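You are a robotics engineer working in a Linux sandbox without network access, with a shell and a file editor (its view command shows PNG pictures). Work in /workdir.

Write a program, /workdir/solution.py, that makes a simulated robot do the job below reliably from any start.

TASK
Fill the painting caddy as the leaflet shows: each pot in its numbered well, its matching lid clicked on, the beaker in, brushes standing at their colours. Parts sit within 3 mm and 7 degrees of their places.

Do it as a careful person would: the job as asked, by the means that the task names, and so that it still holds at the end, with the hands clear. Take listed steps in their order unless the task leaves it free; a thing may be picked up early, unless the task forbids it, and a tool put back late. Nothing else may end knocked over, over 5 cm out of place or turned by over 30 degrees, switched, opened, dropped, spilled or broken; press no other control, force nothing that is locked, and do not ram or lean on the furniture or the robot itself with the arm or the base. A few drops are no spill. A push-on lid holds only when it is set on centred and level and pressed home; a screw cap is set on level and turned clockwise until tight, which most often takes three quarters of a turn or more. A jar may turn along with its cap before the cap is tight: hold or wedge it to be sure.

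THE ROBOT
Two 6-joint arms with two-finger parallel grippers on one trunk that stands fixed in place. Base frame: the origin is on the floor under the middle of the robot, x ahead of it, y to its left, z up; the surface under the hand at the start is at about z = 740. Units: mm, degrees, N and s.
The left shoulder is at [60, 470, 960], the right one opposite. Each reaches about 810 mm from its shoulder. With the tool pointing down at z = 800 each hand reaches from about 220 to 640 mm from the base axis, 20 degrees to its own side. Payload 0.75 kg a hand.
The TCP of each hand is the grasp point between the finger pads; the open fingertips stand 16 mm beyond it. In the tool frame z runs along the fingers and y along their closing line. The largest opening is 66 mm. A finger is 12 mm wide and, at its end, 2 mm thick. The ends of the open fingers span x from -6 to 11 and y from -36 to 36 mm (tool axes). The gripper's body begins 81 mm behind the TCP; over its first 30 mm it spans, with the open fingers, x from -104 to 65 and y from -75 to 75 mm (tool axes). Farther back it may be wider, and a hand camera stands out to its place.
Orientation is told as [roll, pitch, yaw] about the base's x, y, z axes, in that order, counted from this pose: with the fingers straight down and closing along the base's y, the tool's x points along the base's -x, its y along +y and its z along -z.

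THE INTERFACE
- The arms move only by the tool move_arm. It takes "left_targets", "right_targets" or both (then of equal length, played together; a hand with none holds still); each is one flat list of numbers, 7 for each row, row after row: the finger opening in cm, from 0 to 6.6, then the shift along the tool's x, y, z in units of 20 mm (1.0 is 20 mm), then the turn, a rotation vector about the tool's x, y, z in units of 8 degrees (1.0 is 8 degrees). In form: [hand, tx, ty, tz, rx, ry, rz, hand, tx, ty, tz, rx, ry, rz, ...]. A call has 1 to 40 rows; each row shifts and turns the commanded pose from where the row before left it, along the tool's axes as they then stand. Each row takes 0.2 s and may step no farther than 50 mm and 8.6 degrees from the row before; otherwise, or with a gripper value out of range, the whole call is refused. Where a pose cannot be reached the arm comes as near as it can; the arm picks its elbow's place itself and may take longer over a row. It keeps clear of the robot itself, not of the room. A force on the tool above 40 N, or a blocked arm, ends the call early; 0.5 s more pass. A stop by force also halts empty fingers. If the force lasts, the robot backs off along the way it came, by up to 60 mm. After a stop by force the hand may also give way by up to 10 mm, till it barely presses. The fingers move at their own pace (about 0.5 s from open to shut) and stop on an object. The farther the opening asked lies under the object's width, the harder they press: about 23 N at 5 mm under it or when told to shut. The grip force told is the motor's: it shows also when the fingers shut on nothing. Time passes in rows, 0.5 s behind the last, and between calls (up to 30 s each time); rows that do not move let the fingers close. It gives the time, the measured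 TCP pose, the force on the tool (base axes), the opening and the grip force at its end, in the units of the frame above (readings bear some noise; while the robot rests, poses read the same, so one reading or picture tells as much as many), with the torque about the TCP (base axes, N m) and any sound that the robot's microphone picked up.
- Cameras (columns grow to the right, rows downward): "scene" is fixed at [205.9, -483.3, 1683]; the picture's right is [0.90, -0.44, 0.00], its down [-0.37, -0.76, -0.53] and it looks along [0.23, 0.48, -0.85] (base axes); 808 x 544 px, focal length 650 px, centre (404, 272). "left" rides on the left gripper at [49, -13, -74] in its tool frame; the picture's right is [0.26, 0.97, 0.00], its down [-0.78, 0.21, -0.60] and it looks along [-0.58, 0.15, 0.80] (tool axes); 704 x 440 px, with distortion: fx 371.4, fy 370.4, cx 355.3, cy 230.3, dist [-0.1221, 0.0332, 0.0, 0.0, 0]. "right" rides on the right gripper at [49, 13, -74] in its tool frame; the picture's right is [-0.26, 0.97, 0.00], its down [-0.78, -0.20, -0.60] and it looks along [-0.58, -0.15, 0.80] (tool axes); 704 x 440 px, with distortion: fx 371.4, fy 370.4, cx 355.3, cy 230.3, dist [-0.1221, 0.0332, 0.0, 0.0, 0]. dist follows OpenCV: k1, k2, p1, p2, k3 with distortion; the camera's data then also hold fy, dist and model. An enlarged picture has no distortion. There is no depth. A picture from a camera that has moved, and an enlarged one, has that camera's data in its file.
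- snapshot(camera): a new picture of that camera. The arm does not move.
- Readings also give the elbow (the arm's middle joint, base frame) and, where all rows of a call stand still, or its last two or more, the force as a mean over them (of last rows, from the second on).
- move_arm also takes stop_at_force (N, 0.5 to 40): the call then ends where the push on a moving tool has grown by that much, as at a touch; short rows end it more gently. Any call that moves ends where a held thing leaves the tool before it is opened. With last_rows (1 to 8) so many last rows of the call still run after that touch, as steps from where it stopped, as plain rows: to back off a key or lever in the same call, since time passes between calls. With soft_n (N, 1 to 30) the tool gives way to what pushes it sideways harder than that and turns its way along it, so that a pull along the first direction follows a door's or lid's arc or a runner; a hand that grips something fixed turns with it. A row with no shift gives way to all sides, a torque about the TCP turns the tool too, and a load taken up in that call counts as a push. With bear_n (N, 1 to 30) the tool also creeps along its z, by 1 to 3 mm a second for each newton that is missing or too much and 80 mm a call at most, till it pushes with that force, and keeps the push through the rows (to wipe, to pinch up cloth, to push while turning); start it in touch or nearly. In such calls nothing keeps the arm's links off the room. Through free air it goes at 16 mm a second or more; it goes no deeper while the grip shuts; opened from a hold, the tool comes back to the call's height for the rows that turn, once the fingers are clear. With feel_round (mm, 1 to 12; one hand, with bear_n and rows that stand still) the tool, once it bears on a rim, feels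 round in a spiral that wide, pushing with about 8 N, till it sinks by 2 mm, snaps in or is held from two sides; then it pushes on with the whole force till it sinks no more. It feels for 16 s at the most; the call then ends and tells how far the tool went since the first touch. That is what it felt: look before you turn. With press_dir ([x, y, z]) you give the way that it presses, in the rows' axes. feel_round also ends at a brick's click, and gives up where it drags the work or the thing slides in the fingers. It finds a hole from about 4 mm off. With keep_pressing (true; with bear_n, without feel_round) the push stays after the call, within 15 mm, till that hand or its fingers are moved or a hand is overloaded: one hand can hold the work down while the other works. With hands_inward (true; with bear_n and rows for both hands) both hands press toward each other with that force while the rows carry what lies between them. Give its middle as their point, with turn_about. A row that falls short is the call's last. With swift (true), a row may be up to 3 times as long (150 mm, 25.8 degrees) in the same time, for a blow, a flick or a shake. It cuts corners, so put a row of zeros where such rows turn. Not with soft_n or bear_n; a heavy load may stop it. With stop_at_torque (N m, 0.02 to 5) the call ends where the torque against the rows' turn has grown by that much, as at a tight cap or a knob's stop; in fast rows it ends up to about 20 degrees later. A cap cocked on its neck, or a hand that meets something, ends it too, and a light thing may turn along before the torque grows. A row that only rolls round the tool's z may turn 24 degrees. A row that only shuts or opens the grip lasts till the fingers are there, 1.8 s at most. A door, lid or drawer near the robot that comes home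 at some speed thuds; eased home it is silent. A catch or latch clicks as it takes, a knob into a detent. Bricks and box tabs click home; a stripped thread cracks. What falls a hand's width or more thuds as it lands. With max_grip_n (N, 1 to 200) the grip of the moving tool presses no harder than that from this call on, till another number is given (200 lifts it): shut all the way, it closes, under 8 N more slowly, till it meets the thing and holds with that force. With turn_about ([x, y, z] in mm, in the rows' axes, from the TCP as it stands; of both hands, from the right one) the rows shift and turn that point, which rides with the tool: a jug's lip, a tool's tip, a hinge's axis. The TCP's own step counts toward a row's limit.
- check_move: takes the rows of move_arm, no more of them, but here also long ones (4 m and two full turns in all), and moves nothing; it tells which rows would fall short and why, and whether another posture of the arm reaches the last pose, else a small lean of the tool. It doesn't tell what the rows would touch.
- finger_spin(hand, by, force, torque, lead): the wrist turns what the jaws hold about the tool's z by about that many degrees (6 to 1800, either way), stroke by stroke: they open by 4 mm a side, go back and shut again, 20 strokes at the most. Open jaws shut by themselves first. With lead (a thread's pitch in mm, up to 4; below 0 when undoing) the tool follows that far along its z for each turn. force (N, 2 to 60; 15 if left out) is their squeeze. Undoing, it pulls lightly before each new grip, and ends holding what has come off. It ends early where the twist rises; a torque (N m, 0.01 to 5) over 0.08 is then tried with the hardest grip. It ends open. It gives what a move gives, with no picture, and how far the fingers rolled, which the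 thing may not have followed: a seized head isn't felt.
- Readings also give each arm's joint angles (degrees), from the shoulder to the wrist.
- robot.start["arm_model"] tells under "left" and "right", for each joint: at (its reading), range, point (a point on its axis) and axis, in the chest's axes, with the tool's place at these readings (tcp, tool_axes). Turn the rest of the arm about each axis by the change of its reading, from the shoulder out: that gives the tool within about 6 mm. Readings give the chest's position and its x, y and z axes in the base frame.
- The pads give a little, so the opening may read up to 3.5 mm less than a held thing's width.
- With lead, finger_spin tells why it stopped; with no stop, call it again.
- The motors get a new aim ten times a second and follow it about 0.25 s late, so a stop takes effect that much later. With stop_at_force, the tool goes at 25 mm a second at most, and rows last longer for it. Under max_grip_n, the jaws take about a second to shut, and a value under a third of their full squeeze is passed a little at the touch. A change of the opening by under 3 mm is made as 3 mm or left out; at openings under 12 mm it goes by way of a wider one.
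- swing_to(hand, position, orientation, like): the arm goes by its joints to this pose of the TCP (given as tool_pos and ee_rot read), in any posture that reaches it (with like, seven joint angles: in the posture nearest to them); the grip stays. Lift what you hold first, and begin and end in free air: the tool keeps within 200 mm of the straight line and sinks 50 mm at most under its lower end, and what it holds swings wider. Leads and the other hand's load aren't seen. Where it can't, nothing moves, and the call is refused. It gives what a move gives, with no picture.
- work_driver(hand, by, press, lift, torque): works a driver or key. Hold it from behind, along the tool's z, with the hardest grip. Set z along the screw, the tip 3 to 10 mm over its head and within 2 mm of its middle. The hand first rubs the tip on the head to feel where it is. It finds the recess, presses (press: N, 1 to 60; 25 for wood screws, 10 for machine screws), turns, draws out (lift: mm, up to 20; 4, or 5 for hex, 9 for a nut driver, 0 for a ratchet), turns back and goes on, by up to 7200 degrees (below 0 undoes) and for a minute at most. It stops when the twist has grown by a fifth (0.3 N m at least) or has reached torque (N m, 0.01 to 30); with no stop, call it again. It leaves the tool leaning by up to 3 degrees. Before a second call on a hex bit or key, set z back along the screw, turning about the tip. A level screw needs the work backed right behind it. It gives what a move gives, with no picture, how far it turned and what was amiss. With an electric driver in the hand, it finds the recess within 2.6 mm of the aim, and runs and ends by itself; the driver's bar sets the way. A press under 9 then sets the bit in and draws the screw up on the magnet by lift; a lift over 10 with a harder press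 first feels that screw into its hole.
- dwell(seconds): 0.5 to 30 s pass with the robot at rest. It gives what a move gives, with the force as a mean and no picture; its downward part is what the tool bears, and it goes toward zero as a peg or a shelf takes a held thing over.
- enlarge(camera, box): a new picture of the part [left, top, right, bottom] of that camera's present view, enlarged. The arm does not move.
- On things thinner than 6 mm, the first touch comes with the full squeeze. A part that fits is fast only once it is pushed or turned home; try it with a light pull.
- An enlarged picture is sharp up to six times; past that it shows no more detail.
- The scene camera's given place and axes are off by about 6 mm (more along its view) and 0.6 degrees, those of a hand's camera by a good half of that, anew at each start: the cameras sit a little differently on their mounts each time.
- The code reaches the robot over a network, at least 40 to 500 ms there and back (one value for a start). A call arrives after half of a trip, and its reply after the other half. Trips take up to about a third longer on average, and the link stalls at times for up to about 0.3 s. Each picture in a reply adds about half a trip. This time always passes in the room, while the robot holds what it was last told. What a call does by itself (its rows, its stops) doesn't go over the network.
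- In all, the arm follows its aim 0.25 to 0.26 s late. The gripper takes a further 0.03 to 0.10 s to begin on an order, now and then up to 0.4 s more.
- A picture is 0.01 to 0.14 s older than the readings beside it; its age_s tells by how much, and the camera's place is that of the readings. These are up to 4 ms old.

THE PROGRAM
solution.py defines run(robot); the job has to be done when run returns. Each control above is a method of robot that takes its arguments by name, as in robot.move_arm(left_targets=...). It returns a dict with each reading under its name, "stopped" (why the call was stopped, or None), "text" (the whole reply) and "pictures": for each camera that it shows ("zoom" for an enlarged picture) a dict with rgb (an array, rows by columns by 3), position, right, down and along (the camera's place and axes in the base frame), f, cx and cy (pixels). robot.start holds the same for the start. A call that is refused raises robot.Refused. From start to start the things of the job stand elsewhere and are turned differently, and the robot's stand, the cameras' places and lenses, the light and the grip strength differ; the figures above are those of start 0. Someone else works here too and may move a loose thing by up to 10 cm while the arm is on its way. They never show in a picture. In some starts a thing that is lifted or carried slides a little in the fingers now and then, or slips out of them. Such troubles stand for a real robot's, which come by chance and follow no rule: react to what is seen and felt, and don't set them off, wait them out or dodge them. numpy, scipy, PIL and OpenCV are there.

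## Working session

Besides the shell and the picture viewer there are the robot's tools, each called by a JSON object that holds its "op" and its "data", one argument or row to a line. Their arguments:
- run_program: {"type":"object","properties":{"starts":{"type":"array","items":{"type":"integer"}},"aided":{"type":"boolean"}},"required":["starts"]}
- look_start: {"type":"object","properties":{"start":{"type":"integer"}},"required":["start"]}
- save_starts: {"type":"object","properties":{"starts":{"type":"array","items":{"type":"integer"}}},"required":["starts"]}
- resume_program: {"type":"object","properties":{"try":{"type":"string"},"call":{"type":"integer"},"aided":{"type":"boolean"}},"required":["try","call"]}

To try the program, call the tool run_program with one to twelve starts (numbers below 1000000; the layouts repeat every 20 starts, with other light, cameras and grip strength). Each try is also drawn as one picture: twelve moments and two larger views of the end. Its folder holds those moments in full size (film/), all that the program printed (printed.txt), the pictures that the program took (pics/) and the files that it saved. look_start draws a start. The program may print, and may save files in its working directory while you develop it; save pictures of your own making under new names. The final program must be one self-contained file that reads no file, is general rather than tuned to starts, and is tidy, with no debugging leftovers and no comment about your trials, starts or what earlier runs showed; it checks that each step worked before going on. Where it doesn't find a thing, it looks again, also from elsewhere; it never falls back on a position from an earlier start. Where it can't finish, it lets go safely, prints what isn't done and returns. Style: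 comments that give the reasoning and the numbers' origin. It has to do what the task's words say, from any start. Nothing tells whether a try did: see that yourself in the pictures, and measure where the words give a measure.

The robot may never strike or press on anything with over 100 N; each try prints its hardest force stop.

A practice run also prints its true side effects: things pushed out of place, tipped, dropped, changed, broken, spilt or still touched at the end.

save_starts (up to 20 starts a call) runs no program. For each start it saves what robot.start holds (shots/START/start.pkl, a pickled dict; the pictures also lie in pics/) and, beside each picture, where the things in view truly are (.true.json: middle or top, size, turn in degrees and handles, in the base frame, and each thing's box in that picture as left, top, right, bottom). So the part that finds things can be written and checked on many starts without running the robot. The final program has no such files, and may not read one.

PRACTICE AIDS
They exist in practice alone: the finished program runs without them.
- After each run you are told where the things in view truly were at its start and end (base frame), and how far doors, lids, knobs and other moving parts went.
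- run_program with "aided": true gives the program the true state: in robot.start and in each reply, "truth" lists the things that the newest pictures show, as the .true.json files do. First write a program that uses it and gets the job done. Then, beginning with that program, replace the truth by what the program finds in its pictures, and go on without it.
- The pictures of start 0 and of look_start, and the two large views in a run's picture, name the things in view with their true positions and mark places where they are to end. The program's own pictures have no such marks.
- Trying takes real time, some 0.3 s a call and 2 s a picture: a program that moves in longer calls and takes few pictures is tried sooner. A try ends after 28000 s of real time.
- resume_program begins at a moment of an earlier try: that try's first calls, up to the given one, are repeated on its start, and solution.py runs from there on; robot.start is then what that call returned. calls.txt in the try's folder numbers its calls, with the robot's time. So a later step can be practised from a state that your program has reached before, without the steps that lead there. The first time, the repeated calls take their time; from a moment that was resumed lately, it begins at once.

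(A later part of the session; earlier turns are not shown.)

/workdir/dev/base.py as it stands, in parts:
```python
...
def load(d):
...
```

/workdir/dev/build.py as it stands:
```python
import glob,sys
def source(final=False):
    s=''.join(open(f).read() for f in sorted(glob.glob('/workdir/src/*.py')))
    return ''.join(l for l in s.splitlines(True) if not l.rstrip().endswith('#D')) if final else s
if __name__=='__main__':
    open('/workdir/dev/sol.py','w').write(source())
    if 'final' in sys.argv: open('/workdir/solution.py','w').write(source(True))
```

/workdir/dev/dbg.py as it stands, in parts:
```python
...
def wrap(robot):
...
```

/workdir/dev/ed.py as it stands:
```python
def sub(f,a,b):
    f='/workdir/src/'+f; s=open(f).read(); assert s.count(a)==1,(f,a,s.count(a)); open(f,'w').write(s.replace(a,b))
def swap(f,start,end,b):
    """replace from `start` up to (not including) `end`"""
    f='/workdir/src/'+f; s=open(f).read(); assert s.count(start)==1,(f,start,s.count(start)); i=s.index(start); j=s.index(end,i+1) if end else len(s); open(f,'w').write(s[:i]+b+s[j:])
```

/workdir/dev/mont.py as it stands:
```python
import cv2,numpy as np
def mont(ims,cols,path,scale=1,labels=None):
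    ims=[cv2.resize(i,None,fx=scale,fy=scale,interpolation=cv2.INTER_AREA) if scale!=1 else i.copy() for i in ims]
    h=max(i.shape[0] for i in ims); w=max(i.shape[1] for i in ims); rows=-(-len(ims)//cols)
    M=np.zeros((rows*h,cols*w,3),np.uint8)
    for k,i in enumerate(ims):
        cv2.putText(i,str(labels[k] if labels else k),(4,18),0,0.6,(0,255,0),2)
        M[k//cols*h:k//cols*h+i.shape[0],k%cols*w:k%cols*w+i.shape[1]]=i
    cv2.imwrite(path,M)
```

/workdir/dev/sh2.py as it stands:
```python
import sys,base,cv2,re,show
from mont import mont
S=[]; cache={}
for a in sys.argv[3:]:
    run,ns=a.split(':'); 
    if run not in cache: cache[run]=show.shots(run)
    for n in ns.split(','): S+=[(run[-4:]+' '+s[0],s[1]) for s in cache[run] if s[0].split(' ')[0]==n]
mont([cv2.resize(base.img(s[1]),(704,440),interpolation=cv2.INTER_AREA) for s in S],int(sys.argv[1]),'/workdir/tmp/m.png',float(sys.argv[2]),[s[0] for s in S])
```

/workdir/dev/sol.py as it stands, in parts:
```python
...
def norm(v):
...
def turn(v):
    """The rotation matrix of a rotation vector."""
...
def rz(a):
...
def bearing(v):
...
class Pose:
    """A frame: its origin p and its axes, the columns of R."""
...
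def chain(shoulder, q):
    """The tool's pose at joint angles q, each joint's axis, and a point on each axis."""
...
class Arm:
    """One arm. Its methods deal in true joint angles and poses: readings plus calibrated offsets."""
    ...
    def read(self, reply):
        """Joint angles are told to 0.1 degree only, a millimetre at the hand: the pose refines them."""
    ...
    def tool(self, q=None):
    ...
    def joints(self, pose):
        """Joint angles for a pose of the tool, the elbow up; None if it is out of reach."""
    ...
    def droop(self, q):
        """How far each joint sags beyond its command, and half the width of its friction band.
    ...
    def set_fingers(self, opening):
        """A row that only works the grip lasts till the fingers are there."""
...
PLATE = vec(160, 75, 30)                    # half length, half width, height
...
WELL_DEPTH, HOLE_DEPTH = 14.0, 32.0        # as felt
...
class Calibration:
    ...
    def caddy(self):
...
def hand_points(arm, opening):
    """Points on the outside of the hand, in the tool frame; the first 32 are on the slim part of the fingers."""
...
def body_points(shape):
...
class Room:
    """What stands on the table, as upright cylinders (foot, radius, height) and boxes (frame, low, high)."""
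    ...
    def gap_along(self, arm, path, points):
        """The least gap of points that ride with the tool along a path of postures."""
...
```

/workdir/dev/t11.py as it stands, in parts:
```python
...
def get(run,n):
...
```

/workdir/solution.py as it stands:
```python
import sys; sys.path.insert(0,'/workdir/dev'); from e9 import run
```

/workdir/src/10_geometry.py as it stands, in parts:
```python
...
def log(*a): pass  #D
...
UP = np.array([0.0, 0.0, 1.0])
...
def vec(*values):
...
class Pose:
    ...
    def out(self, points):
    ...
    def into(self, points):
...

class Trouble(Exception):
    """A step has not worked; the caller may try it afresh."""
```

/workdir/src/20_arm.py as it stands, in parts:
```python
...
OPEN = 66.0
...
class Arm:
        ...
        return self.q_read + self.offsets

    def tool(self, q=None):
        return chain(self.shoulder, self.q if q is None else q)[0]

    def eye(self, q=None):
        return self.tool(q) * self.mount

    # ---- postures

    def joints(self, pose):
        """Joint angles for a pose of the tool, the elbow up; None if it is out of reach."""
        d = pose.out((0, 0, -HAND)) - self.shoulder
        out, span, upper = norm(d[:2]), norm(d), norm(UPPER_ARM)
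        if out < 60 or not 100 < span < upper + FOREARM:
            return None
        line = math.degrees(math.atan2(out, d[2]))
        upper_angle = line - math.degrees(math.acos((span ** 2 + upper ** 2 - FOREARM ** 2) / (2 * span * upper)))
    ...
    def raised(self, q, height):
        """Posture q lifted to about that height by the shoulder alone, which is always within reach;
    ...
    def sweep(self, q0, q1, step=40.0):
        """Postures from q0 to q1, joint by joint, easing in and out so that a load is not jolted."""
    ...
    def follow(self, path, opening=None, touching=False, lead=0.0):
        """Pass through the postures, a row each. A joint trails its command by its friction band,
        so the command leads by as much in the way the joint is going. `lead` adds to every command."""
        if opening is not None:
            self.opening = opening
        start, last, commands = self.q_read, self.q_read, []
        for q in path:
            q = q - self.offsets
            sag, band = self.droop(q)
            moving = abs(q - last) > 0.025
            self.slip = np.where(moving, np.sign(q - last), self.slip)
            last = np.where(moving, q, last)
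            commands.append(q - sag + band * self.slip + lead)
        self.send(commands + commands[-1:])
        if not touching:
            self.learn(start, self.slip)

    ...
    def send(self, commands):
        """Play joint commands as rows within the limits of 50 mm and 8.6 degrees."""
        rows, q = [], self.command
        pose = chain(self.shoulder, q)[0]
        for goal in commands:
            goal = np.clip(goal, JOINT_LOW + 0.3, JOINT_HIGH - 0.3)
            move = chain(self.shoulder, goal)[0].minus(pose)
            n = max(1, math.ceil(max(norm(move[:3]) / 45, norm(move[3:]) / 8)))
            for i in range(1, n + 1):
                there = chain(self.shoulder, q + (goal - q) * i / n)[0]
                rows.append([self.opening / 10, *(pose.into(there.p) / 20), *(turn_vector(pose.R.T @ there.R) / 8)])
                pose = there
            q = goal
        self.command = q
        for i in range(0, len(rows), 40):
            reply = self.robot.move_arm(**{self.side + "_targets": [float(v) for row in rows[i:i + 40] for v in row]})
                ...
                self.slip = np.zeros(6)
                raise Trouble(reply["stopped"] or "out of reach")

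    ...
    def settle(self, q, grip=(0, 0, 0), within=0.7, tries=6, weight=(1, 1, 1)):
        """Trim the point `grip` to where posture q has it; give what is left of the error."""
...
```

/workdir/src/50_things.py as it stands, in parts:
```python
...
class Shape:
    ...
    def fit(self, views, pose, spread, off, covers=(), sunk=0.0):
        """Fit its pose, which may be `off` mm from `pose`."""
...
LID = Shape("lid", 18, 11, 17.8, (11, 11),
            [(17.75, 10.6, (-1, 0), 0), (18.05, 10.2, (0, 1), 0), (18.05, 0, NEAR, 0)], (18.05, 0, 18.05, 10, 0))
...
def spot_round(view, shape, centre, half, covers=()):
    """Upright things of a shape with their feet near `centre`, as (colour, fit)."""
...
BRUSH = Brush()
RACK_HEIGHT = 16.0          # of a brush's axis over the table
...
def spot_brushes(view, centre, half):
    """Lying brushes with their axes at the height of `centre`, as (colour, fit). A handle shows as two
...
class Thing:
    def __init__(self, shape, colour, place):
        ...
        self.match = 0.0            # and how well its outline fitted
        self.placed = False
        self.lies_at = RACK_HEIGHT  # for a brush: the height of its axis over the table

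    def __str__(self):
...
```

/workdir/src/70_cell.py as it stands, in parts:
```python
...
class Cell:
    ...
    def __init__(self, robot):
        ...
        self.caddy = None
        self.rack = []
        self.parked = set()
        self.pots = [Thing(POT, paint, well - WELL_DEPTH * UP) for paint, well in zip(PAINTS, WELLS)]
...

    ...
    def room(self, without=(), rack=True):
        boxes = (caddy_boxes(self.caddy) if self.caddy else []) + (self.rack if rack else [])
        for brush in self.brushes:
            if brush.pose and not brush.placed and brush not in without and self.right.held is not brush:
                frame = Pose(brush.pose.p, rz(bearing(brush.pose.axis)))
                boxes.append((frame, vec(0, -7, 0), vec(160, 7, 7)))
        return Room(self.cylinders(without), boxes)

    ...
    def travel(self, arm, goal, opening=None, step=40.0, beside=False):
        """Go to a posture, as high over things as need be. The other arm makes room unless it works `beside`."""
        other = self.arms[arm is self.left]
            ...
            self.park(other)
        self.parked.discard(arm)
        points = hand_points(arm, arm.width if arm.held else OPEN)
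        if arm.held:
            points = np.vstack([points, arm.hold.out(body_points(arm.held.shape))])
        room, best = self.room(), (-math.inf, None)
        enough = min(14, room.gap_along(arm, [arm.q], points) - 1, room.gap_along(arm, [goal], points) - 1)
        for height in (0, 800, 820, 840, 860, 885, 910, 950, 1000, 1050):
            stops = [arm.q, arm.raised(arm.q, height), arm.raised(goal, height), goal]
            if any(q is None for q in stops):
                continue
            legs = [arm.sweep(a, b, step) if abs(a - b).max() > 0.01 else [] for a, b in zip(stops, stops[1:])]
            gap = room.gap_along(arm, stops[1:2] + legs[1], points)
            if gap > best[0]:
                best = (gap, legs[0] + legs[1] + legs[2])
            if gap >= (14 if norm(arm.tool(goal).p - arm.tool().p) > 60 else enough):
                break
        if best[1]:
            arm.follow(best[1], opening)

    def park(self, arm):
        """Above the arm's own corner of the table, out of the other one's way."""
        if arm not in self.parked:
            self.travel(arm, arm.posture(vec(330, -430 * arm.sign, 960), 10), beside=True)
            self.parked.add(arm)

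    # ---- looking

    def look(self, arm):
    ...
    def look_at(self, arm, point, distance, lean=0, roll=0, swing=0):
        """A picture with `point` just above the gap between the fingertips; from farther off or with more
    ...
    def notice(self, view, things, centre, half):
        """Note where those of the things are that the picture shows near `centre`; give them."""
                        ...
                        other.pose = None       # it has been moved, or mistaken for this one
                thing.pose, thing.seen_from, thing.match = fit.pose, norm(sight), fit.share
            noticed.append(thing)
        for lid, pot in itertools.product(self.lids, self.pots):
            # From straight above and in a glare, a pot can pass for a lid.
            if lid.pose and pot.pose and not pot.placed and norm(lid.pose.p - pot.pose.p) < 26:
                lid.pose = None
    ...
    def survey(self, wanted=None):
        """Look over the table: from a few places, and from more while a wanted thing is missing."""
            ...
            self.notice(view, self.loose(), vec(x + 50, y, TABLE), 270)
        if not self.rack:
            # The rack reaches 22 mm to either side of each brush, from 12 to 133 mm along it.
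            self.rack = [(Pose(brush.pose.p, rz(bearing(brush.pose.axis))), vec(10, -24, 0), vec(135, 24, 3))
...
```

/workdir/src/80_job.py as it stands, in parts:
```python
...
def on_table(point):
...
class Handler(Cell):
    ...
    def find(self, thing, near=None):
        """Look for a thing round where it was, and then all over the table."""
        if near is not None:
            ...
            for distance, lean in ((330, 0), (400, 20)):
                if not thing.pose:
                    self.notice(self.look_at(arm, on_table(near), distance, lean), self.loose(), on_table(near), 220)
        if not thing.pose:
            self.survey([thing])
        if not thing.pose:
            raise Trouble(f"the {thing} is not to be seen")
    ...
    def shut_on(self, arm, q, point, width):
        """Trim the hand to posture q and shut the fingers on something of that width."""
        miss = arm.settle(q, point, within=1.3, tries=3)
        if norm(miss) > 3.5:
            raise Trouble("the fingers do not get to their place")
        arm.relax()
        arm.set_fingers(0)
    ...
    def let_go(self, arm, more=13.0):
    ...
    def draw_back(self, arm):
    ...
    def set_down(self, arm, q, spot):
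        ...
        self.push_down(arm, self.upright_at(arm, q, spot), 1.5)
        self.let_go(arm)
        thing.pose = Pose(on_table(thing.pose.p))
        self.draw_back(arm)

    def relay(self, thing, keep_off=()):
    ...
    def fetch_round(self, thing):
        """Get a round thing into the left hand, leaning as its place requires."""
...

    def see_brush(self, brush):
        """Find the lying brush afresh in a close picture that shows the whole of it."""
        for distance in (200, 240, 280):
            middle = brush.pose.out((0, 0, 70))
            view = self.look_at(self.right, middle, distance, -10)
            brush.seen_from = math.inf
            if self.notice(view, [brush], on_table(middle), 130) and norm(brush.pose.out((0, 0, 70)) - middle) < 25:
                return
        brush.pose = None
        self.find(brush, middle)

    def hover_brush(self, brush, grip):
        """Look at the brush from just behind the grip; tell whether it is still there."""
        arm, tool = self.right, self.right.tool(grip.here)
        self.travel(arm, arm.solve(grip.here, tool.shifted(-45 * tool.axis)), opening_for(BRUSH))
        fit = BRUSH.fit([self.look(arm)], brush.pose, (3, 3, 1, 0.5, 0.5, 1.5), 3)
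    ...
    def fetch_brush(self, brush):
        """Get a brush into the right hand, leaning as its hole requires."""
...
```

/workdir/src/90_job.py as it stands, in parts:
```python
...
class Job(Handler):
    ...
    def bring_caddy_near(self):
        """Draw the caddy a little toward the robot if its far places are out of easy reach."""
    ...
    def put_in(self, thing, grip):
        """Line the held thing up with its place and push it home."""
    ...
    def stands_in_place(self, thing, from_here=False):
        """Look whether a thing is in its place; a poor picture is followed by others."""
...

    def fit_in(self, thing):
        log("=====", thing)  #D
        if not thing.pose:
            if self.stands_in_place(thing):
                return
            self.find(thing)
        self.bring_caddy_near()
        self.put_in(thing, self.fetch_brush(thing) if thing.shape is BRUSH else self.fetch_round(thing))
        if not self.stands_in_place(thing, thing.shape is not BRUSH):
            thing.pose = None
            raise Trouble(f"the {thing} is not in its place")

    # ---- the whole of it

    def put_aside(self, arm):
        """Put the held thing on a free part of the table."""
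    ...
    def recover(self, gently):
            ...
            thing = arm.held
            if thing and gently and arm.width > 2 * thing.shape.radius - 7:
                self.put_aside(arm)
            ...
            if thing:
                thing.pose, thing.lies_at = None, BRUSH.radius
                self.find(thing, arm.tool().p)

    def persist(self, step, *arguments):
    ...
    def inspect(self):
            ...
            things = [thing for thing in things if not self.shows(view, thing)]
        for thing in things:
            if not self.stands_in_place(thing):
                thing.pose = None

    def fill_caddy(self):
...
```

View /workdir/tmp/m.png

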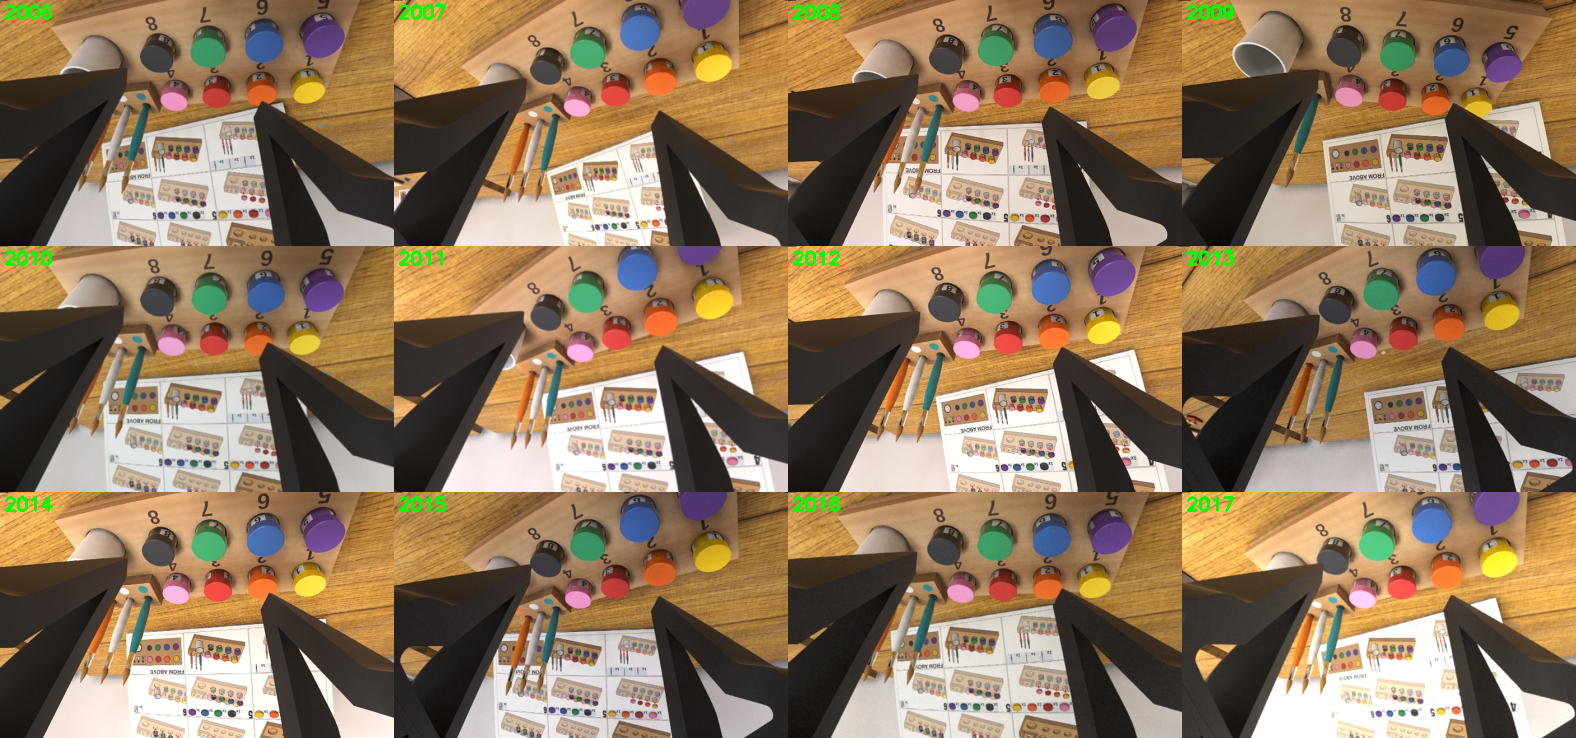

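```bash
cd /workdir/dev; cat t12.py; cat > t15.py <<'E'
"""replay the rows of one call as joint paths from the readings before it"""
import sys,base
from sol import *
np.set_printoptions(precision=1,suppress=True,linewidth=200)
L=[e for e in base.load('../runs/'+sys.argv[1]) if e[0]!='note']
class R: start=L[0][2]
for n in map(int,sys.argv[2:]):
    name,kw,o=L[n]; side='left' if 'left_targets' in kw else 'right'; A=Arm(R,side); A.read(L[n-1][2]); q=A.q_read-A.droop(A.q_read)[0]; P=chain(A.shoulder,q)[0]; print('call',n,side,'from',A.q_read,P.p)
    for i,r in enumerate(np.reshape(kw[side+'_targets'],(-1,7))):
        P=P*Pose(r[1:4]*20,turn(r[4:]*8)); print('  ',i+1,A.joints(P),P.p)
    A.read(o); print('  got',A.q_read,A.tool().p,o['clock']-L[n-1][2]['clock'])
E
python3 t15.py 017_start2010 169; python3 t15.py 017_start2014 83; python3 t15.py 017_start2009 611 612
```

```text
from t2 import *
import sys
run=sys.argv[1]; a,b=int(sys.argv[2]),int(sys.argv[3])
L=[e for e in base.load('../runs/'+run) if e[0]!='note']
class R: start=L[0][2]
for n in range(a,b+1):
    name,kw,r=L[n]
    if name!='move_arm': print(n,name); continue
    side='left' if 'left_targets' in kw else 'right'
    A=Arm(R,side); A.read(next(L[k][2] for k in range(n-1,-1,-1) if side+'_joint angles' in L[k][2])); q0=A.q_read; A.read(r)
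    rows=np.array(kw[side+'_targets']).reshape(-1,7); P=chain(A.shoulder,q0)[0]; P0=P
    for row in rows: P=Pose(P.out(row[1:4]*20),P.R@turn(row[4:]*8))
    dq=A.solve(q0,P)-q0
    print(n,len(rows),'cmd dq',dq,'got',A.q_read-q0,'| cmd',P.p-P0.p,'got',chain(A.shoulder,A.q_read)[0].p-P0.p,'q',A.q_read[1:3].round(1))
if len(sys.argv)>4: print(r['text'])
call 611 right from [41.  52.5 65.9 -3.9  2.4  8.9] [600.7  -1.3 874.8]
   1 [40.7 47.4 69.4 -9.9  0.9 14.6] [595.9 -10.1 890.9]
   2 [ 40.7  45.   73.   21.3  -0.2 -16.6] [588.4 -16.7 896.2]
   3 [40.6 42.6 76.4  1.8 -1.2  2.9] [581.  -23.2 901.5]
   4 [40.6 40.3 79.6  0.5 -2.1  4.1] [573.6 -29.7 906.9]
   5 [40.6 38.1 82.7  0.6 -2.9  4. ] [566.1 -36.2 912.2]
   6 [40.6 38.1 82.7  0.6 -2.9  4. ] [566.1 -36.2 912.2]
  got [40.5 40.5 82.9 -7.  -2.9 11.7] [563.2 -38.2 883.3] 1.8000000000000682
call 612 right from [40.5 40.5 82.9 -7.  -2.9 11.7] [566.6 -35.1 904.4]
   1 [ 39.5  37.5  83.5 -11.3  -1.1  16.1] [568.7 -48.9 906.8]
   2 [37.9 34.5 86.  -4.1  2.1  8.9] [570.6 -73.9 913.3]
   3 [35.3 30.  89.7 -5.   7.   9.9] [ 569.7 -111.7  922.4]
   4 [32.8 25.5 93.3 -4.6 11.8  9.5] [ 564.4 -149.3  930.6]
   5 [30.2 21.  97.  -3.9 16.7  9. ] [ 555.  -186.2  937.9]
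   6 [ 27.7  16.5 100.7  -3.3  21.5   8.4] [ 541.5 -222.1  944.1]
   7 [ 25.1  12.  104.4  -2.6  26.3   7.8] [ 524.2 -256.4  949.4]
   8 [ 22.6   7.5 108.   -1.8  31.2   7.1] [ 503.4 -288.9  953.8]
   9 [ 20.1   3.  111.7  -1.1  36.    6.5] [ 479.5 -319.   957.1]
   10 [ 17.6  -1.5 115.4  -0.4  40.9   5.9] [ 452.7 -346.6  959.6]
   11 [ 15.1  -6.  119.1   0.4  45.7   5.2] [ 423.5 -371.3  961.1]
   12 [ 12.5 -10.5 122.7   1.1  50.5   4.6] [ 392.4 -392.9  961.6]
   13 [ 10.  -15.  126.4   1.9  55.4   4. ] [ 359.7 -411.4  961.4]
   14 [  8.4 -18.  128.9   2.4  58.6   3.6] [ 337.3 -421.9  960.7]
   15 [  7.5 -19.5 130.1   2.7  60.2   3.4] [ 325.9 -426.7  960.2]
   16 [  7.5 -19.5 130.1   2.7  60.2   3.4] [ 325.9 -426.7  960.2]
  got [38.5 36.8 86.3 -2.5  0.1  7.1] [565.7 -68.  890.8] 1.1999999999999318Traceback (most recent call last):
  File "/workdir/dev/t15.py", line 8, in <module>
    name,kw,o=L[n]; side='left' if 'left_targets' in kw else 'right'; A=Arm(R,side); A.read(L[n-1][2]); q=A.q_read-A.droop(A.q_read)[0]; P=chain(A.shoulder,q)[0]; print('call',n,side,'from',A.q_read,P.p)
                                                                                     ~~~~~~^^^^^^^^^^^
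  File "/workdir/dev/sol.py", line 173, in read
    told = np.array(reply[self.side + "_joint angles"], float)[[0, 1, 3, 4, 5, 6]]
                    ~~~~~^^^^^^^^^^^^^^^^^^^^^^^^^^^^^
KeyError: 'left_joint angles'
Traceback (most recent call last):
  File "/workdir/dev/t15.py", line 8, in <module>
    name,kw,o=L[n]; side='left' if 'left_targets' in kw else 'right'; A=Arm(R,side); A.read(L[n-1][2]); q=A.q_read-A.droop(A.q_read)[0]; P=chain(A.shoulder,q)[0]; print('call',n,side,'from',A.q_read,P.p)
                                                                                     ~~~~~~^^^^^^^^^^^
  File "/workdir/dev/sol.py", line 173, in read
    told = np.array(reply[self.side + "_joint angles"], float)[[0, 1, 3, 4, 5, 6]]
                    ~~~~~^^^^^^^^^^^^^^^^^^^^^^^^^^^^^
KeyError: 'left_joint angles'
```

```bash
cd /workdir/dev; sed -i "s/A.read(L\[n-1\]\[2\]); q=/prev=next(L[k][2] for k in range(n-1,-1,-1) if side+'_joint angles' in L[k][2]); A.read(prev); q=/; s/o\['clock'\]-L\[n-1\]\[2\]\['clock'\]/o['clock']-prev['clock']/" t15.py; python3 t15.py 017_start2010 169; python3 t15.py 017_start2014 83; grep -n -i "singular\|wrist.*straight\|short by" ../runs/0*/log.txt | cut -c1-220 | head
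```

```text
call 169 left from [-32.2  43.2  75.1  29.   25.3 -47.2] [625.9 162.6 863.9]
   1 [-30.2  40.9  76.3  27.9  23.6 -45.5] [630.8 180.9 863.4]
   2 [-27.7  39.4  79.5  26.   21.7 -42.6] [632.9 206.3 861. ]
   3 [-23.8  37.2  84.1  23.1  18.9 -38.4] [633.6 244.5 857.7]
   4 [-20.   35.   88.8  20.1  16.  -34.1] [631.4 282.6 854.9]
   5 [-16.1  32.7  93.5  17.2  13.2 -29.8] [626.3 320.3 852.5]
   6 [-12.3  30.5  98.2  14.2  10.3 -25.5] [618.4 357.5 850.4]
   7 [ -8.4  28.3 102.9  11.2   7.5 -21.2] [607.6 393.9 848.7]
   8 [ -4.6  26.  107.7   8.    4.6 -16.6] [594.  429.3 847.1]
   9 [ -0.7  23.8 112.4   3.5   1.7 -10.8] [577.6 463.6 845.7]
   10 [  3.1  21.6 117.1   7.   -1.2 -13. ] [558.5 496.4 844.4]
   11 [  5.7  20.1 120.2   2.7  -3.1  -7.8] [544.2 517.4 843.5]
   12 [  6.9  19.4 121.8   1.5  -4.   -6.1] [536.6 527.6 843.1]
   13 [  6.9  19.4 121.8   1.5  -4.   -6.1] [536.6 527.6 843.1]
  got [  2.7  21.2 118.1  13.7   0.5 -20.6] [548.4 493.4 838.3] 4.300000000000011
call 83 left from [-26.6  43.4  70.2  17.5  38.5 -29. ] [636.5 223.2 864.7]
   1 [-25.7  40.3  72.7  16.6  36.2 -27.4] [633.1 231.2 865.1]
   2 [-25.5  37.3  78.4  15.5  33.1 -25.4] [618.3 235.5 864.3]
   3 [-25.3  32.8  87.   13.9  28.4 -22.5] [594.  243.2 862.8]
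   4 [-25.   28.4  95.6  12.2  23.8 -19.5] [567.5 252.3 860.8]
   5 [-24.7  23.9 104.1  10.5  19.1 -16.4] [538.9 262.8 858.3]
   6 [-24.4  19.4 112.7   8.6  14.4 -13.2] [508.6 274.6 855.3]
   7 [-24.1  15.  121.3   6.3   9.7  -9.5] [476.6 287.7 851.8]
   8 [-23.8  10.6 129.8   2.4   5.   -4.2] [443.2 302.  847.9]
   9 [-23.4   6.3 138.4 -54.2   0.5  53.8] [408.5 317.4 843.4]
   10 [-23.    1.9 147.   10.6  -4.5  -9.6] [372.8 333.9 838.4]
   11 [-22.7  -0.9 152.7   7.4  -7.8  -5.4] [348.5 345.4 834.8]
   12 [-22.6  -2.3 155.5   6.4  -9.4  -3.9] [336.2 351.3 832.9]
   13 [-22.6  -2.3 155.5   6.4  -9.4  -3.9] [336.2 351.3 832.9]
  got [-24.8   3.8 142.3  14.4   0.5 -15. ] [384.5 320.7 839.9] 3.5
../runs/017_start2009/log.txt:364:[612] HEARD None STOP None ["right hand out of reach, approached as far as the arm can: row 2 (row 2: the arm can't take that pose from this posture; short by 8.0 mm and 2.0 degrees)"]
../runs/017_start2010/log.txt:99:[169] HEARD None STOP None ["left hand out of reach, approached as far as the arm can: row 11 (row 11: the arm can't take that pose from this posture; short by 17.0 mm and 2.0 degrees)"]
../runs/017_start2014/log.txt:67:[83] HEARD None STOP None ["left hand out of reach, approached as far as the arm can: row 10 (row 10: the arm can't take that pose from this posture; short by 20.0 mm and 1.0 degrees)"]
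```

```bash
cd /workdir/dev; python3 t12.py 017_start2013 504 509 | cut -c1-220; python3 t12.py 017_start2015 648 653 | cut -c1-220; python3 - <<'E'
import base
for run,a,b in(('017_start2013',504,510),('017_start2015',648,654)):
    L=[e for e in base.load('../runs/'+run) if e[0]!='note']
    for n in range(a,b):
        o=L[n][2]; s='left' if '2013' in run else 'right'
        if s+'_wrist_force' in o: print(n,o[s+'_tool_pos'],o[s+'_wrist_force'],o[s+'_grip_width'])
E
python3 sh2.py 2 0.8 017_start2013:503,505 017_start2015:647,649
```

```text
504 6 cmd dq [ 0.79  6.36 -2.52  0.03 -4.04  0.47] got [ 0.38  7.1  -3.67 -0.04 -3.69  0.48] | cmd [ 13.29  -3.93 -41.78] got [ 12.81  -9.5  -43.1 ] q [41.3 85.2]
505 snapshot
506 5 cmd dq [ 0.07  1.9  -0.46  0.17 -1.49  0.03] got [ 0.2   1.45 -0.15 -0.01 -1.43  0.11] | cmd [  1.92  -0.56 -14.08] got [  2.09   0.51 -11.49] q [42.7 85. ]
507 1 cmd dq [-0.41  0.3  -0.18 -0.01 -0.01  0.01] got [ 0.01  0.36 -0.05  0.01 -0.07  0.3 ] | cmd [-2.81 -2.57 -1.91] got [-0.29  0.59 -3.01] q [43.1 85. ]
508 1 cmd dq [-0.09 -1.72 -0.15 -0.01  0.04  0.  ] got [-0.02 -0.05 -0.17  0.22 -0.19 -0.1 ] | cmd [ 3.6  -5.59 16.8 ] got [ 1.5 -1.3  1.5] q [43.1 84.8]
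509 1 cmd dq [-0.13 -0.07  0.79 -0.01  0.    0.  ] got [-0.09 -0.26 -0.07  0.01 -0.16 -0.1 ] | cmd [-4.15  2.99 -3.25] got [ 0.59 -1.99  2.91] q [42.8 84.7]
648 5 cmd dq [ 0.94 -3.26  9.11  0.04 -6.96 -0.41] got [ 0.31 -2.22  9.7   0.1  -7.62  0.13] | cmd [ -5.35   8.51 -13.7 ] got [ -6.09   1.6  -27.5 ] q [65.  33.3]
649 snapshot
650 6 cmd dq [ 0.07  2.94  1.22 -0.28 -2.43 -0.12] got [ 0.02  2.06  0.09  0.01 -1.58 -0.11] | cmd [ -6.12  -2.5  -36.49] got [ -1.4   -0.3  -21.81] q [67.  33.4]
651 1 cmd dq [ 0.03 -1.08 -1.71 -0.01  0.12  0.01] got [ 0.16 -0.01 -1.1  -0.24 -0.33  0.01] | cmd [ 9.71  3.66 19.84] got [5.37 2.69 5.51] q [67.  32.3]
652 1 cmd dq [-0.55 -0.29  1.4  -0.02 -0.02  0.  ] got [ 0.02 -0.08  0.63  0.    0.46  0.01] | cmd [-2.84 -7.01 -4.08] got [-3.96 -1.09 -2.31] q [66.9 33. ]
653 1 cmd dq [-0.06  1.81  0.19  0.01 -0.06 -0.01] got [-0.17  0.25  1.14  0.02 -0.98 -0.33] | cmd [ -6.28  -2.83 -19.36] got [-1.74 -2.41 -8.39] q [67.2 34.1]
504 [403.1, 62.1, 773.8] [-6.7, 7.3, 3.0] 54.0
506 [405.2, 62.6, 762.3] [-6.5, 6.3, 3.5] 54.0
507 [404.9, 63.2, 759.3] [-6.3, 7.1, 2.8] 54.0
508 [406.4, 61.9, 760.8] [-0.8, 0.6, -5.0] 54.0
509 [407.0, 59.9, 763.7] [6.9, -7.2, -4.5] 54.0
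648 [608.6, -264.7, 790.3] [19.9, 5.9, -3.5] 27.0
650 [607.2, -265.0, 768.5] [-16.4, -6.0, 2.4] 27.0
651 [612.6, -262.3, 774.0] [2.5, -0.4, -3.0] 27.0
652 [608.6, -263.4, 771.7] [-2.6, 0.2, -2.4] 27.0
653 [606.9, -265.8, 763.3] [6.5, 3.4, 0.2] 27.0
```

View /workdir/tmp/m.png

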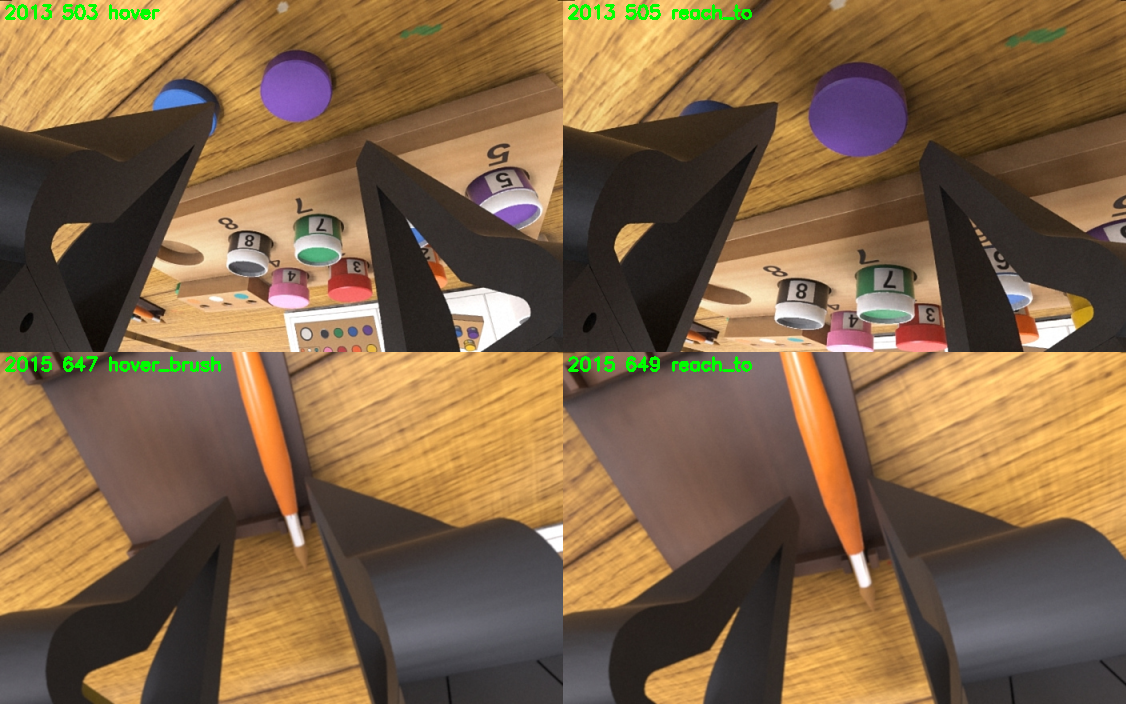

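```bash
cd /workdir/dev; cat > st4.py <<'E'
import re,sys,glob,numpy as np
for f in sorted(sum([glob.glob('../runs/%s*/log.txt'%a) for a in sys.argv[1:]],[])):
    L=open(f).read().splitlines(); last={}; cur='survey'; out=[]
    for l in L:
        m=re.match(r'\[(\d+)\]',l)
        if not m: continue
        V=[np.array(x.split(),float) for x in re.findall(r'\[([-\d\. e]+)\]',l)[1:]]
        if '=====' in l: cur=' '.join(l.split()[2:4])
        if ' relay ' in l: last.pop(' '.join(l.split()[2:4]),None)
        if 'pushed 1 ' in l and 'brush' in cur: last.pop(cur,None)
        if '  seen' in l:
            k=' '.join(l.split()[2:4])
            if k in last and np.linalg.norm(V[0]-last[k])>14: out.append('[%s] %s %d (at %s)'%(m.group(1),k,np.linalg.norm(V[0]-last[k]),cur))
            last[k]=V[0]
        if '] caddy ' in l and cur!='survey' and np.linalg.norm(V[0][:2])>14: out.append('[%s] caddy %d (at %s)'%(m.group(1),np.linalg.norm(V[0][:2]),cur))
    print(f.split('/')[2][-4:],'; '.join(out))
E
python3 st4.py 016 017
```

```text
2000 
2001 
2002 
2003 [44] pink lid 534 (at survey)
2004 [59] yellow pot 74 (at yellow pot)
2005 [562] white beaker 56 (at white beaker)
2006 
2007 
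2008 
2009 
2010 
2011 
2012 
2013 
2014 
2015 [208] black pot 59 (at black pot)
2016 
2017 
```

```bash
cd /workdir/dev; cat > /tmp/e.py <<'E'
import sys; sys.path.insert(0,'/workdir/dev')
from ed import *
sub('10_geometry.py','''class Trouble(Exception):
    """A step has not worked; the caller may try it afresh."""
''','''class Trouble(Exception):
    """A step has not worked; the caller may try it afresh."""


class Stall(Trouble):
    """The arm has stopped short of a pose, as it may where its wrist passes through straight."""
''')
sub('20_arm.py','''raise Trouble(reply["stopped"] or "out of reach")''','''raise Trouble(reply["stopped"]) if reply["stopped"] else Stall("the arm has stopped short")''')
sub('20_arm.py','''        if opening is not None:
            self.opening = opening
        start, last''','''        if self.has_dropped():
            raise Trouble(f"the {self.held} has slipped out")
        if opening is not None:
            self.opening = opening
        start, last''')
sub('20_arm.py','''    # ---- postures
''','''    def has_dropped(self):
        return self.held is not None and self.width < 2 * self.held.shape.radius - 7

    # ---- postures
''')
swap('70_cell.py','''        self.parked.discard(arm)
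''','''    def park''','''        self.parked.discard(arm)
        for tries_left in (2, 1, 0):
            try:
                return arm.follow(self.route(arm, goal, step), opening)
            except Stall:
                if not tries_left:
                    raise

    def route(self, arm, goal, step):
        """The lowest way to a posture that keeps the hand and its load 14 mm clear, else the clearest."""
        points = hand_points(arm, arm.width if arm.held else OPEN)
        if arm.held:
            points = np.vstack([points, arm.hold.out(body_points(arm.held.shape))])
        room, best, enough = self.room(), (-math.inf, []), 14
        if norm(arm.tool(goal).p - arm.tool().p) < 60:      # a short way need be no clearer than its ends
            enough = min(enough, *(room.gap_along(arm, [q], points) - 1 for q in (arm.q, goal)))
        for height in (0, 800, 820, 840, 860, 885, 910, 950, 1000, 1050):
            stops = [arm.q, arm.raised(arm.q, height), arm.raised(goal, height), goal]
            legs = [arm.sweep(a, b, step) if abs(a - b).max() > 0.01 else [] for a, b in zip(stops, stops[1:])]
            gap = room.gap_along(arm, stops[1:2] + legs[1], points)
            if gap > best[0]:
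                best = (gap, legs[0] + legs[1] + legs[2])
            if gap >= enough:
                break
        return best[1] or [goal]

''')
sub('70_cell.py','''"""Go to a posture, as high over things as need be. The other arm makes room unless it works `beside`."""''','''"""Go to a posture through free air. The other arm makes room unless it works `beside`."""''')
sub('70_cell.py','''                thing.pose, thing.seen_from, thing.match = fit.pose, norm(sight), fit.share
''','''                thing.pose, thing.seen_from, thing.match = fit.pose, norm(sight), fit.share
                if thing.shape is BRUSH and self.rack:
                    racked = Room([], self.rack).gap(fit.pose.out(np.outer((30, 110), UP)).mean(0)[None] * (1, 1, 0), False) < 0
                    thing.lies_at = RACK_HEIGHT if racked else BRUSH.radius
''')
sub('70_cell.py','''racked = Room([], self.rack).gap(fit.pose.out(np.outer((30, 110), UP)).mean(0)[None] * (1, 1, 0), False) < 0''','''racked = Room([], self.rack).gap(fit.pose.out([(0, 0, 70)]) - 20 * UP, table=False) < 0''')
swap('80_job.py','''    def see_brush''','''    def hover_brush''','''    def see_brush(self, brush):
        """Find the lying brush afresh in a close picture that shows the whole of it."""
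        brushes = [brush] + [other for other in self.brushes if other is not brush and not other.placed]
        for distance in (200, 240, 280, 220, 260):
            middle, height = brush.pose.out((0, 0, 70)), brush.lies_at
            view = self.look_at(self.right, middle, distance, -10)
            brush.seen_from = math.inf
            if brush in self.notice(view, brushes, on_table(middle), 130):
                if norm(brush.pose.out((0, 0, 70)) - middle) < 25 and brush.lies_at == height:
                    return
            elif distance == 280:
                brush.pose = None
                self.find(brush, middle)

''')
sub('80_job.py','''        """Look for a thing round where it was, and then all over the table."""''','''        """Look for a thing round where it was, then on the caddy, then all over the table."""''')
sub('80_job.py','''        if not thing.pose:
            self.survey([thing])
        if not thing.pose:
            raise Trouble(f"the {thing} is not to be seen")
''','''        if not thing.pose and thing.shape is not BRUSH:
            self.find_on_caddy(thing)
        if not thing.pose:
            self.survey([thing])
        if not thing.pose:
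            raise Trouble(f"the {thing} is not to be seen")

    def find_on_caddy(self, thing):
        """A thing that has fallen may stand in a well or on the plate, a lid also on a pot or another lid."""
        levels = (PLATE[2] - WELL_DEPTH, PLATE[2]) + ((45.5, 55) if thing.shape is LID else ())
        fits = []
        for x in (-80, 0, 80):
            centre = self.caddy.out((x, 0, 0))
            view = self.look_at(self.left, centre + 40 * UP, 240, 15)
            for level in levels:
                fits += [fit for colour, fit in spot_round(view, thing.shape, centre + level * UP, 100)
                         if colour == thing.colour and (abs(self.caddy.into(fit.pose.p)[:2]) < PLATE[:2]).all()]
        if fits:
            log("  on caddy", [(f.agree, f.visible, self.caddy.into(f.pose.p)) for f in fits])  #D
            thing.pose = max(fits, key=lambda f: f.agree * f.share).pose
''')
sub('80_job.py','within=1.3, tries=3)\n        if norm(miss) > 3.5:','within=1.3, tries=3)\n        if norm(miss) > 2.5:\n            miss = arm.settle(q, point, within=2.0, tries=5)\n        if norm(miss) > 3.5:')
sub('50_things.py','''        self.placed = False
''','''        self.placed = False
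        self.clicked = False        # for a lid: whether it has been heard to snap on
''')
sub('90_job.py','''                self.let_go(arm)
                return self.draw_back(arm)
''','''                self.let_go(arm)
                thing.pose, thing.clicked = None, arm.clicked
                return self.draw_back(arm)
''')
swap('90_job.py','''    def fit_in''','''    # ---- the whole of it''','''    def fit_in(self, thing):
        log("=====", thing)  #D
        if not thing.pose:
            # It may have gone into its place before a step failed; but a lid that has fallen there is not on.
            if (thing.shape is not LID or thing.clicked) and self.stands_in_place(thing):
                return
            if thing.clicked:
                raise Trouble(f"the {thing} has clicked on but is not to be seen in its place")
            self.find(thing)
        self.bring_caddy_near()
        self.put_in(thing, self.fetch_brush(thing) if thing.shape is BRUSH else self.fetch_round(thing))
        if not self.stands_in_place(thing, thing.shape is not BRUSH):
            raise Trouble(f"the {thing} is not in its place")

''')
sub('90_job.py','''            if thing and gently and arm.width > 2 * thing.shape.radius - 7:''','''            if thing and gently and not arm.has_dropped():''')
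sub('90_job.py','''                thing.pose, thing.lies_at = None, BRUSH.radius
                self.find(thing, arm.tool().p)
''','''                thing.pose, thing.lies_at, thing.lost_at = None, BRUSH.radius, arm.tool().p
''')
sub('90_job.py','''            self.find(thing)
''','''            self.find(thing, thing.lost_at)
''')
sub('50_things.py','''        self.placed = False
''','''        self.lost_at = None         # where it has left the fingers
        self.placed = False
''')
sub('90_job.py','''        for thing in things:
            if not self.stands_in_place(thing):
                thing.pose = None
''','''        for thing in things:
            self.stands_in_place(thing)
''')
E
python3 /tmp/e.py; python3 build.py; python3 - <<'E'
from t11 import *
for n in (685,716):
    v,nn=get('016_start2005',n)
    for h in (6.5,16): print(n,h,[(c,f.agree,f.visible,f.pose.p.round(1)) for c,f in spot_brushes(v,vec(420,-335,740+h),130)])
E
grep -n "pose" ../src/70_cell.py | grep -n "placed" 
```

```text
685 6.5 [('white', 92, 99, array([ 359.7, -359.3,  746.8]))]
685 16 [('white', 88, 98, array([ 357.5, -359.6,  751.5]))]
716 6.5 [('white', 92, 99, array([ 366. , -357.1,  746.8]))]
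716 16 [('white', 89, 98, array([ 364.4, -357.2,  751.4]))]
3:37:            if brush.pose and not brush.placed and brush not in without and self.right.held is not brush:
21:223:            if lid.pose and pot.pose and not pot.placed and norm(lid.pose.p - pot.pose.p) < 26:
```

```bash
cd /workdir/dev; cat > /tmp/e.py <<'E'
import sys; sys.path.insert(0,'/workdir/dev')
from ed import *
sub('70_cell.py','        self.rack = []\n','        self.rack = {}          # a box round each brush\'s slot\n')
sub('70_cell.py','(self.rack if rack else [])','(list(self.rack.values()) if rack else [])')
sub('70_cell.py','''                if thing.shape is BRUSH and self.rack:
                    racked = Room([], self.rack).gap(''','''                if thing in self.rack:
                    racked = Room([], self.rack.values()).gap(''')
swap('70_cell.py','        if not self.rack:\n',None,'''        for brush in self.brushes:
            if brush.pose and brush not in self.rack:
                # The rack reaches 22 mm to either side of each brush, from 12 to 133 mm along it.
                self.rack[brush] = (Pose(brush.pose.p, rz(bearing(brush.pose.axis))), vec(10, -24, 0), vec(135, 24, 3))
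''')
E
python3 /tmp/e.py; python3 build.py; cat > e10.py <<'E'
"""practice harness: lets go of chosen things in mid carry, to exercise the recovery"""
import dbg,sol,traceback,time,os,numpy as np,sys
def run(robot):
    robot=dbg.wrap(robot); sol.dump=dbg.dump
    start=int(os.getcwd().split('start')[-1]); rng=np.random.default_rng(start)
    plan={'orange pot':rng.uniform(.3,.6),'pink pot':rng.uniform(.8,1),'blue pot':'ready','orange lid':rng.uniform(.3,.6),'pink lid':'ready','black lid':rng.uniform(.8,1),'white beaker':rng.uniform(.2,.6),'white brush':rng.uniform(.1,.4)}
    follow,settle=sol.Arm.follow,sol.Arm.settle
    def drop(arm):
        sol.log('INJECT',arm.held,plan.pop(str(arm.held)),(arm.tool()*arm.hold).p)
        arm.set_fingers(min(66,arm.width+6)); arm.set_fingers(0)
    def my_follow(arm,path,*a,**k):
        f=plan.get(str(arm.held)); callers=[sys._getframe(i).f_code.co_name for i in(1,2)]
        if isinstance(f,float) and callers[0]=='travel' and callers[1].startswith('line_up'):
            follow(arm,path[:max(1,int(f*len(path)))],*a,**k); drop(arm); raise sol.Trouble('dropped')
        return follow(arm,path,*a,**k)
    def my_settle(arm,*a,**k):
        r=settle(arm,*a,**k)
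        if plan.get(str(arm.held))=='ready': drop(arm)
        return r
    sol.Arm.follow,sol.Arm.settle=my_follow,my_settle
    try: sol.run(robot); sol.log('cpu',time.process_time())
    except Exception: sol.log('FAILED',traceback.format_exc())
E
echo "import sys; sys.path.insert(0,'/workdir/dev'); from e10 import run" > ../solution.py
```

```text
(no output)
```

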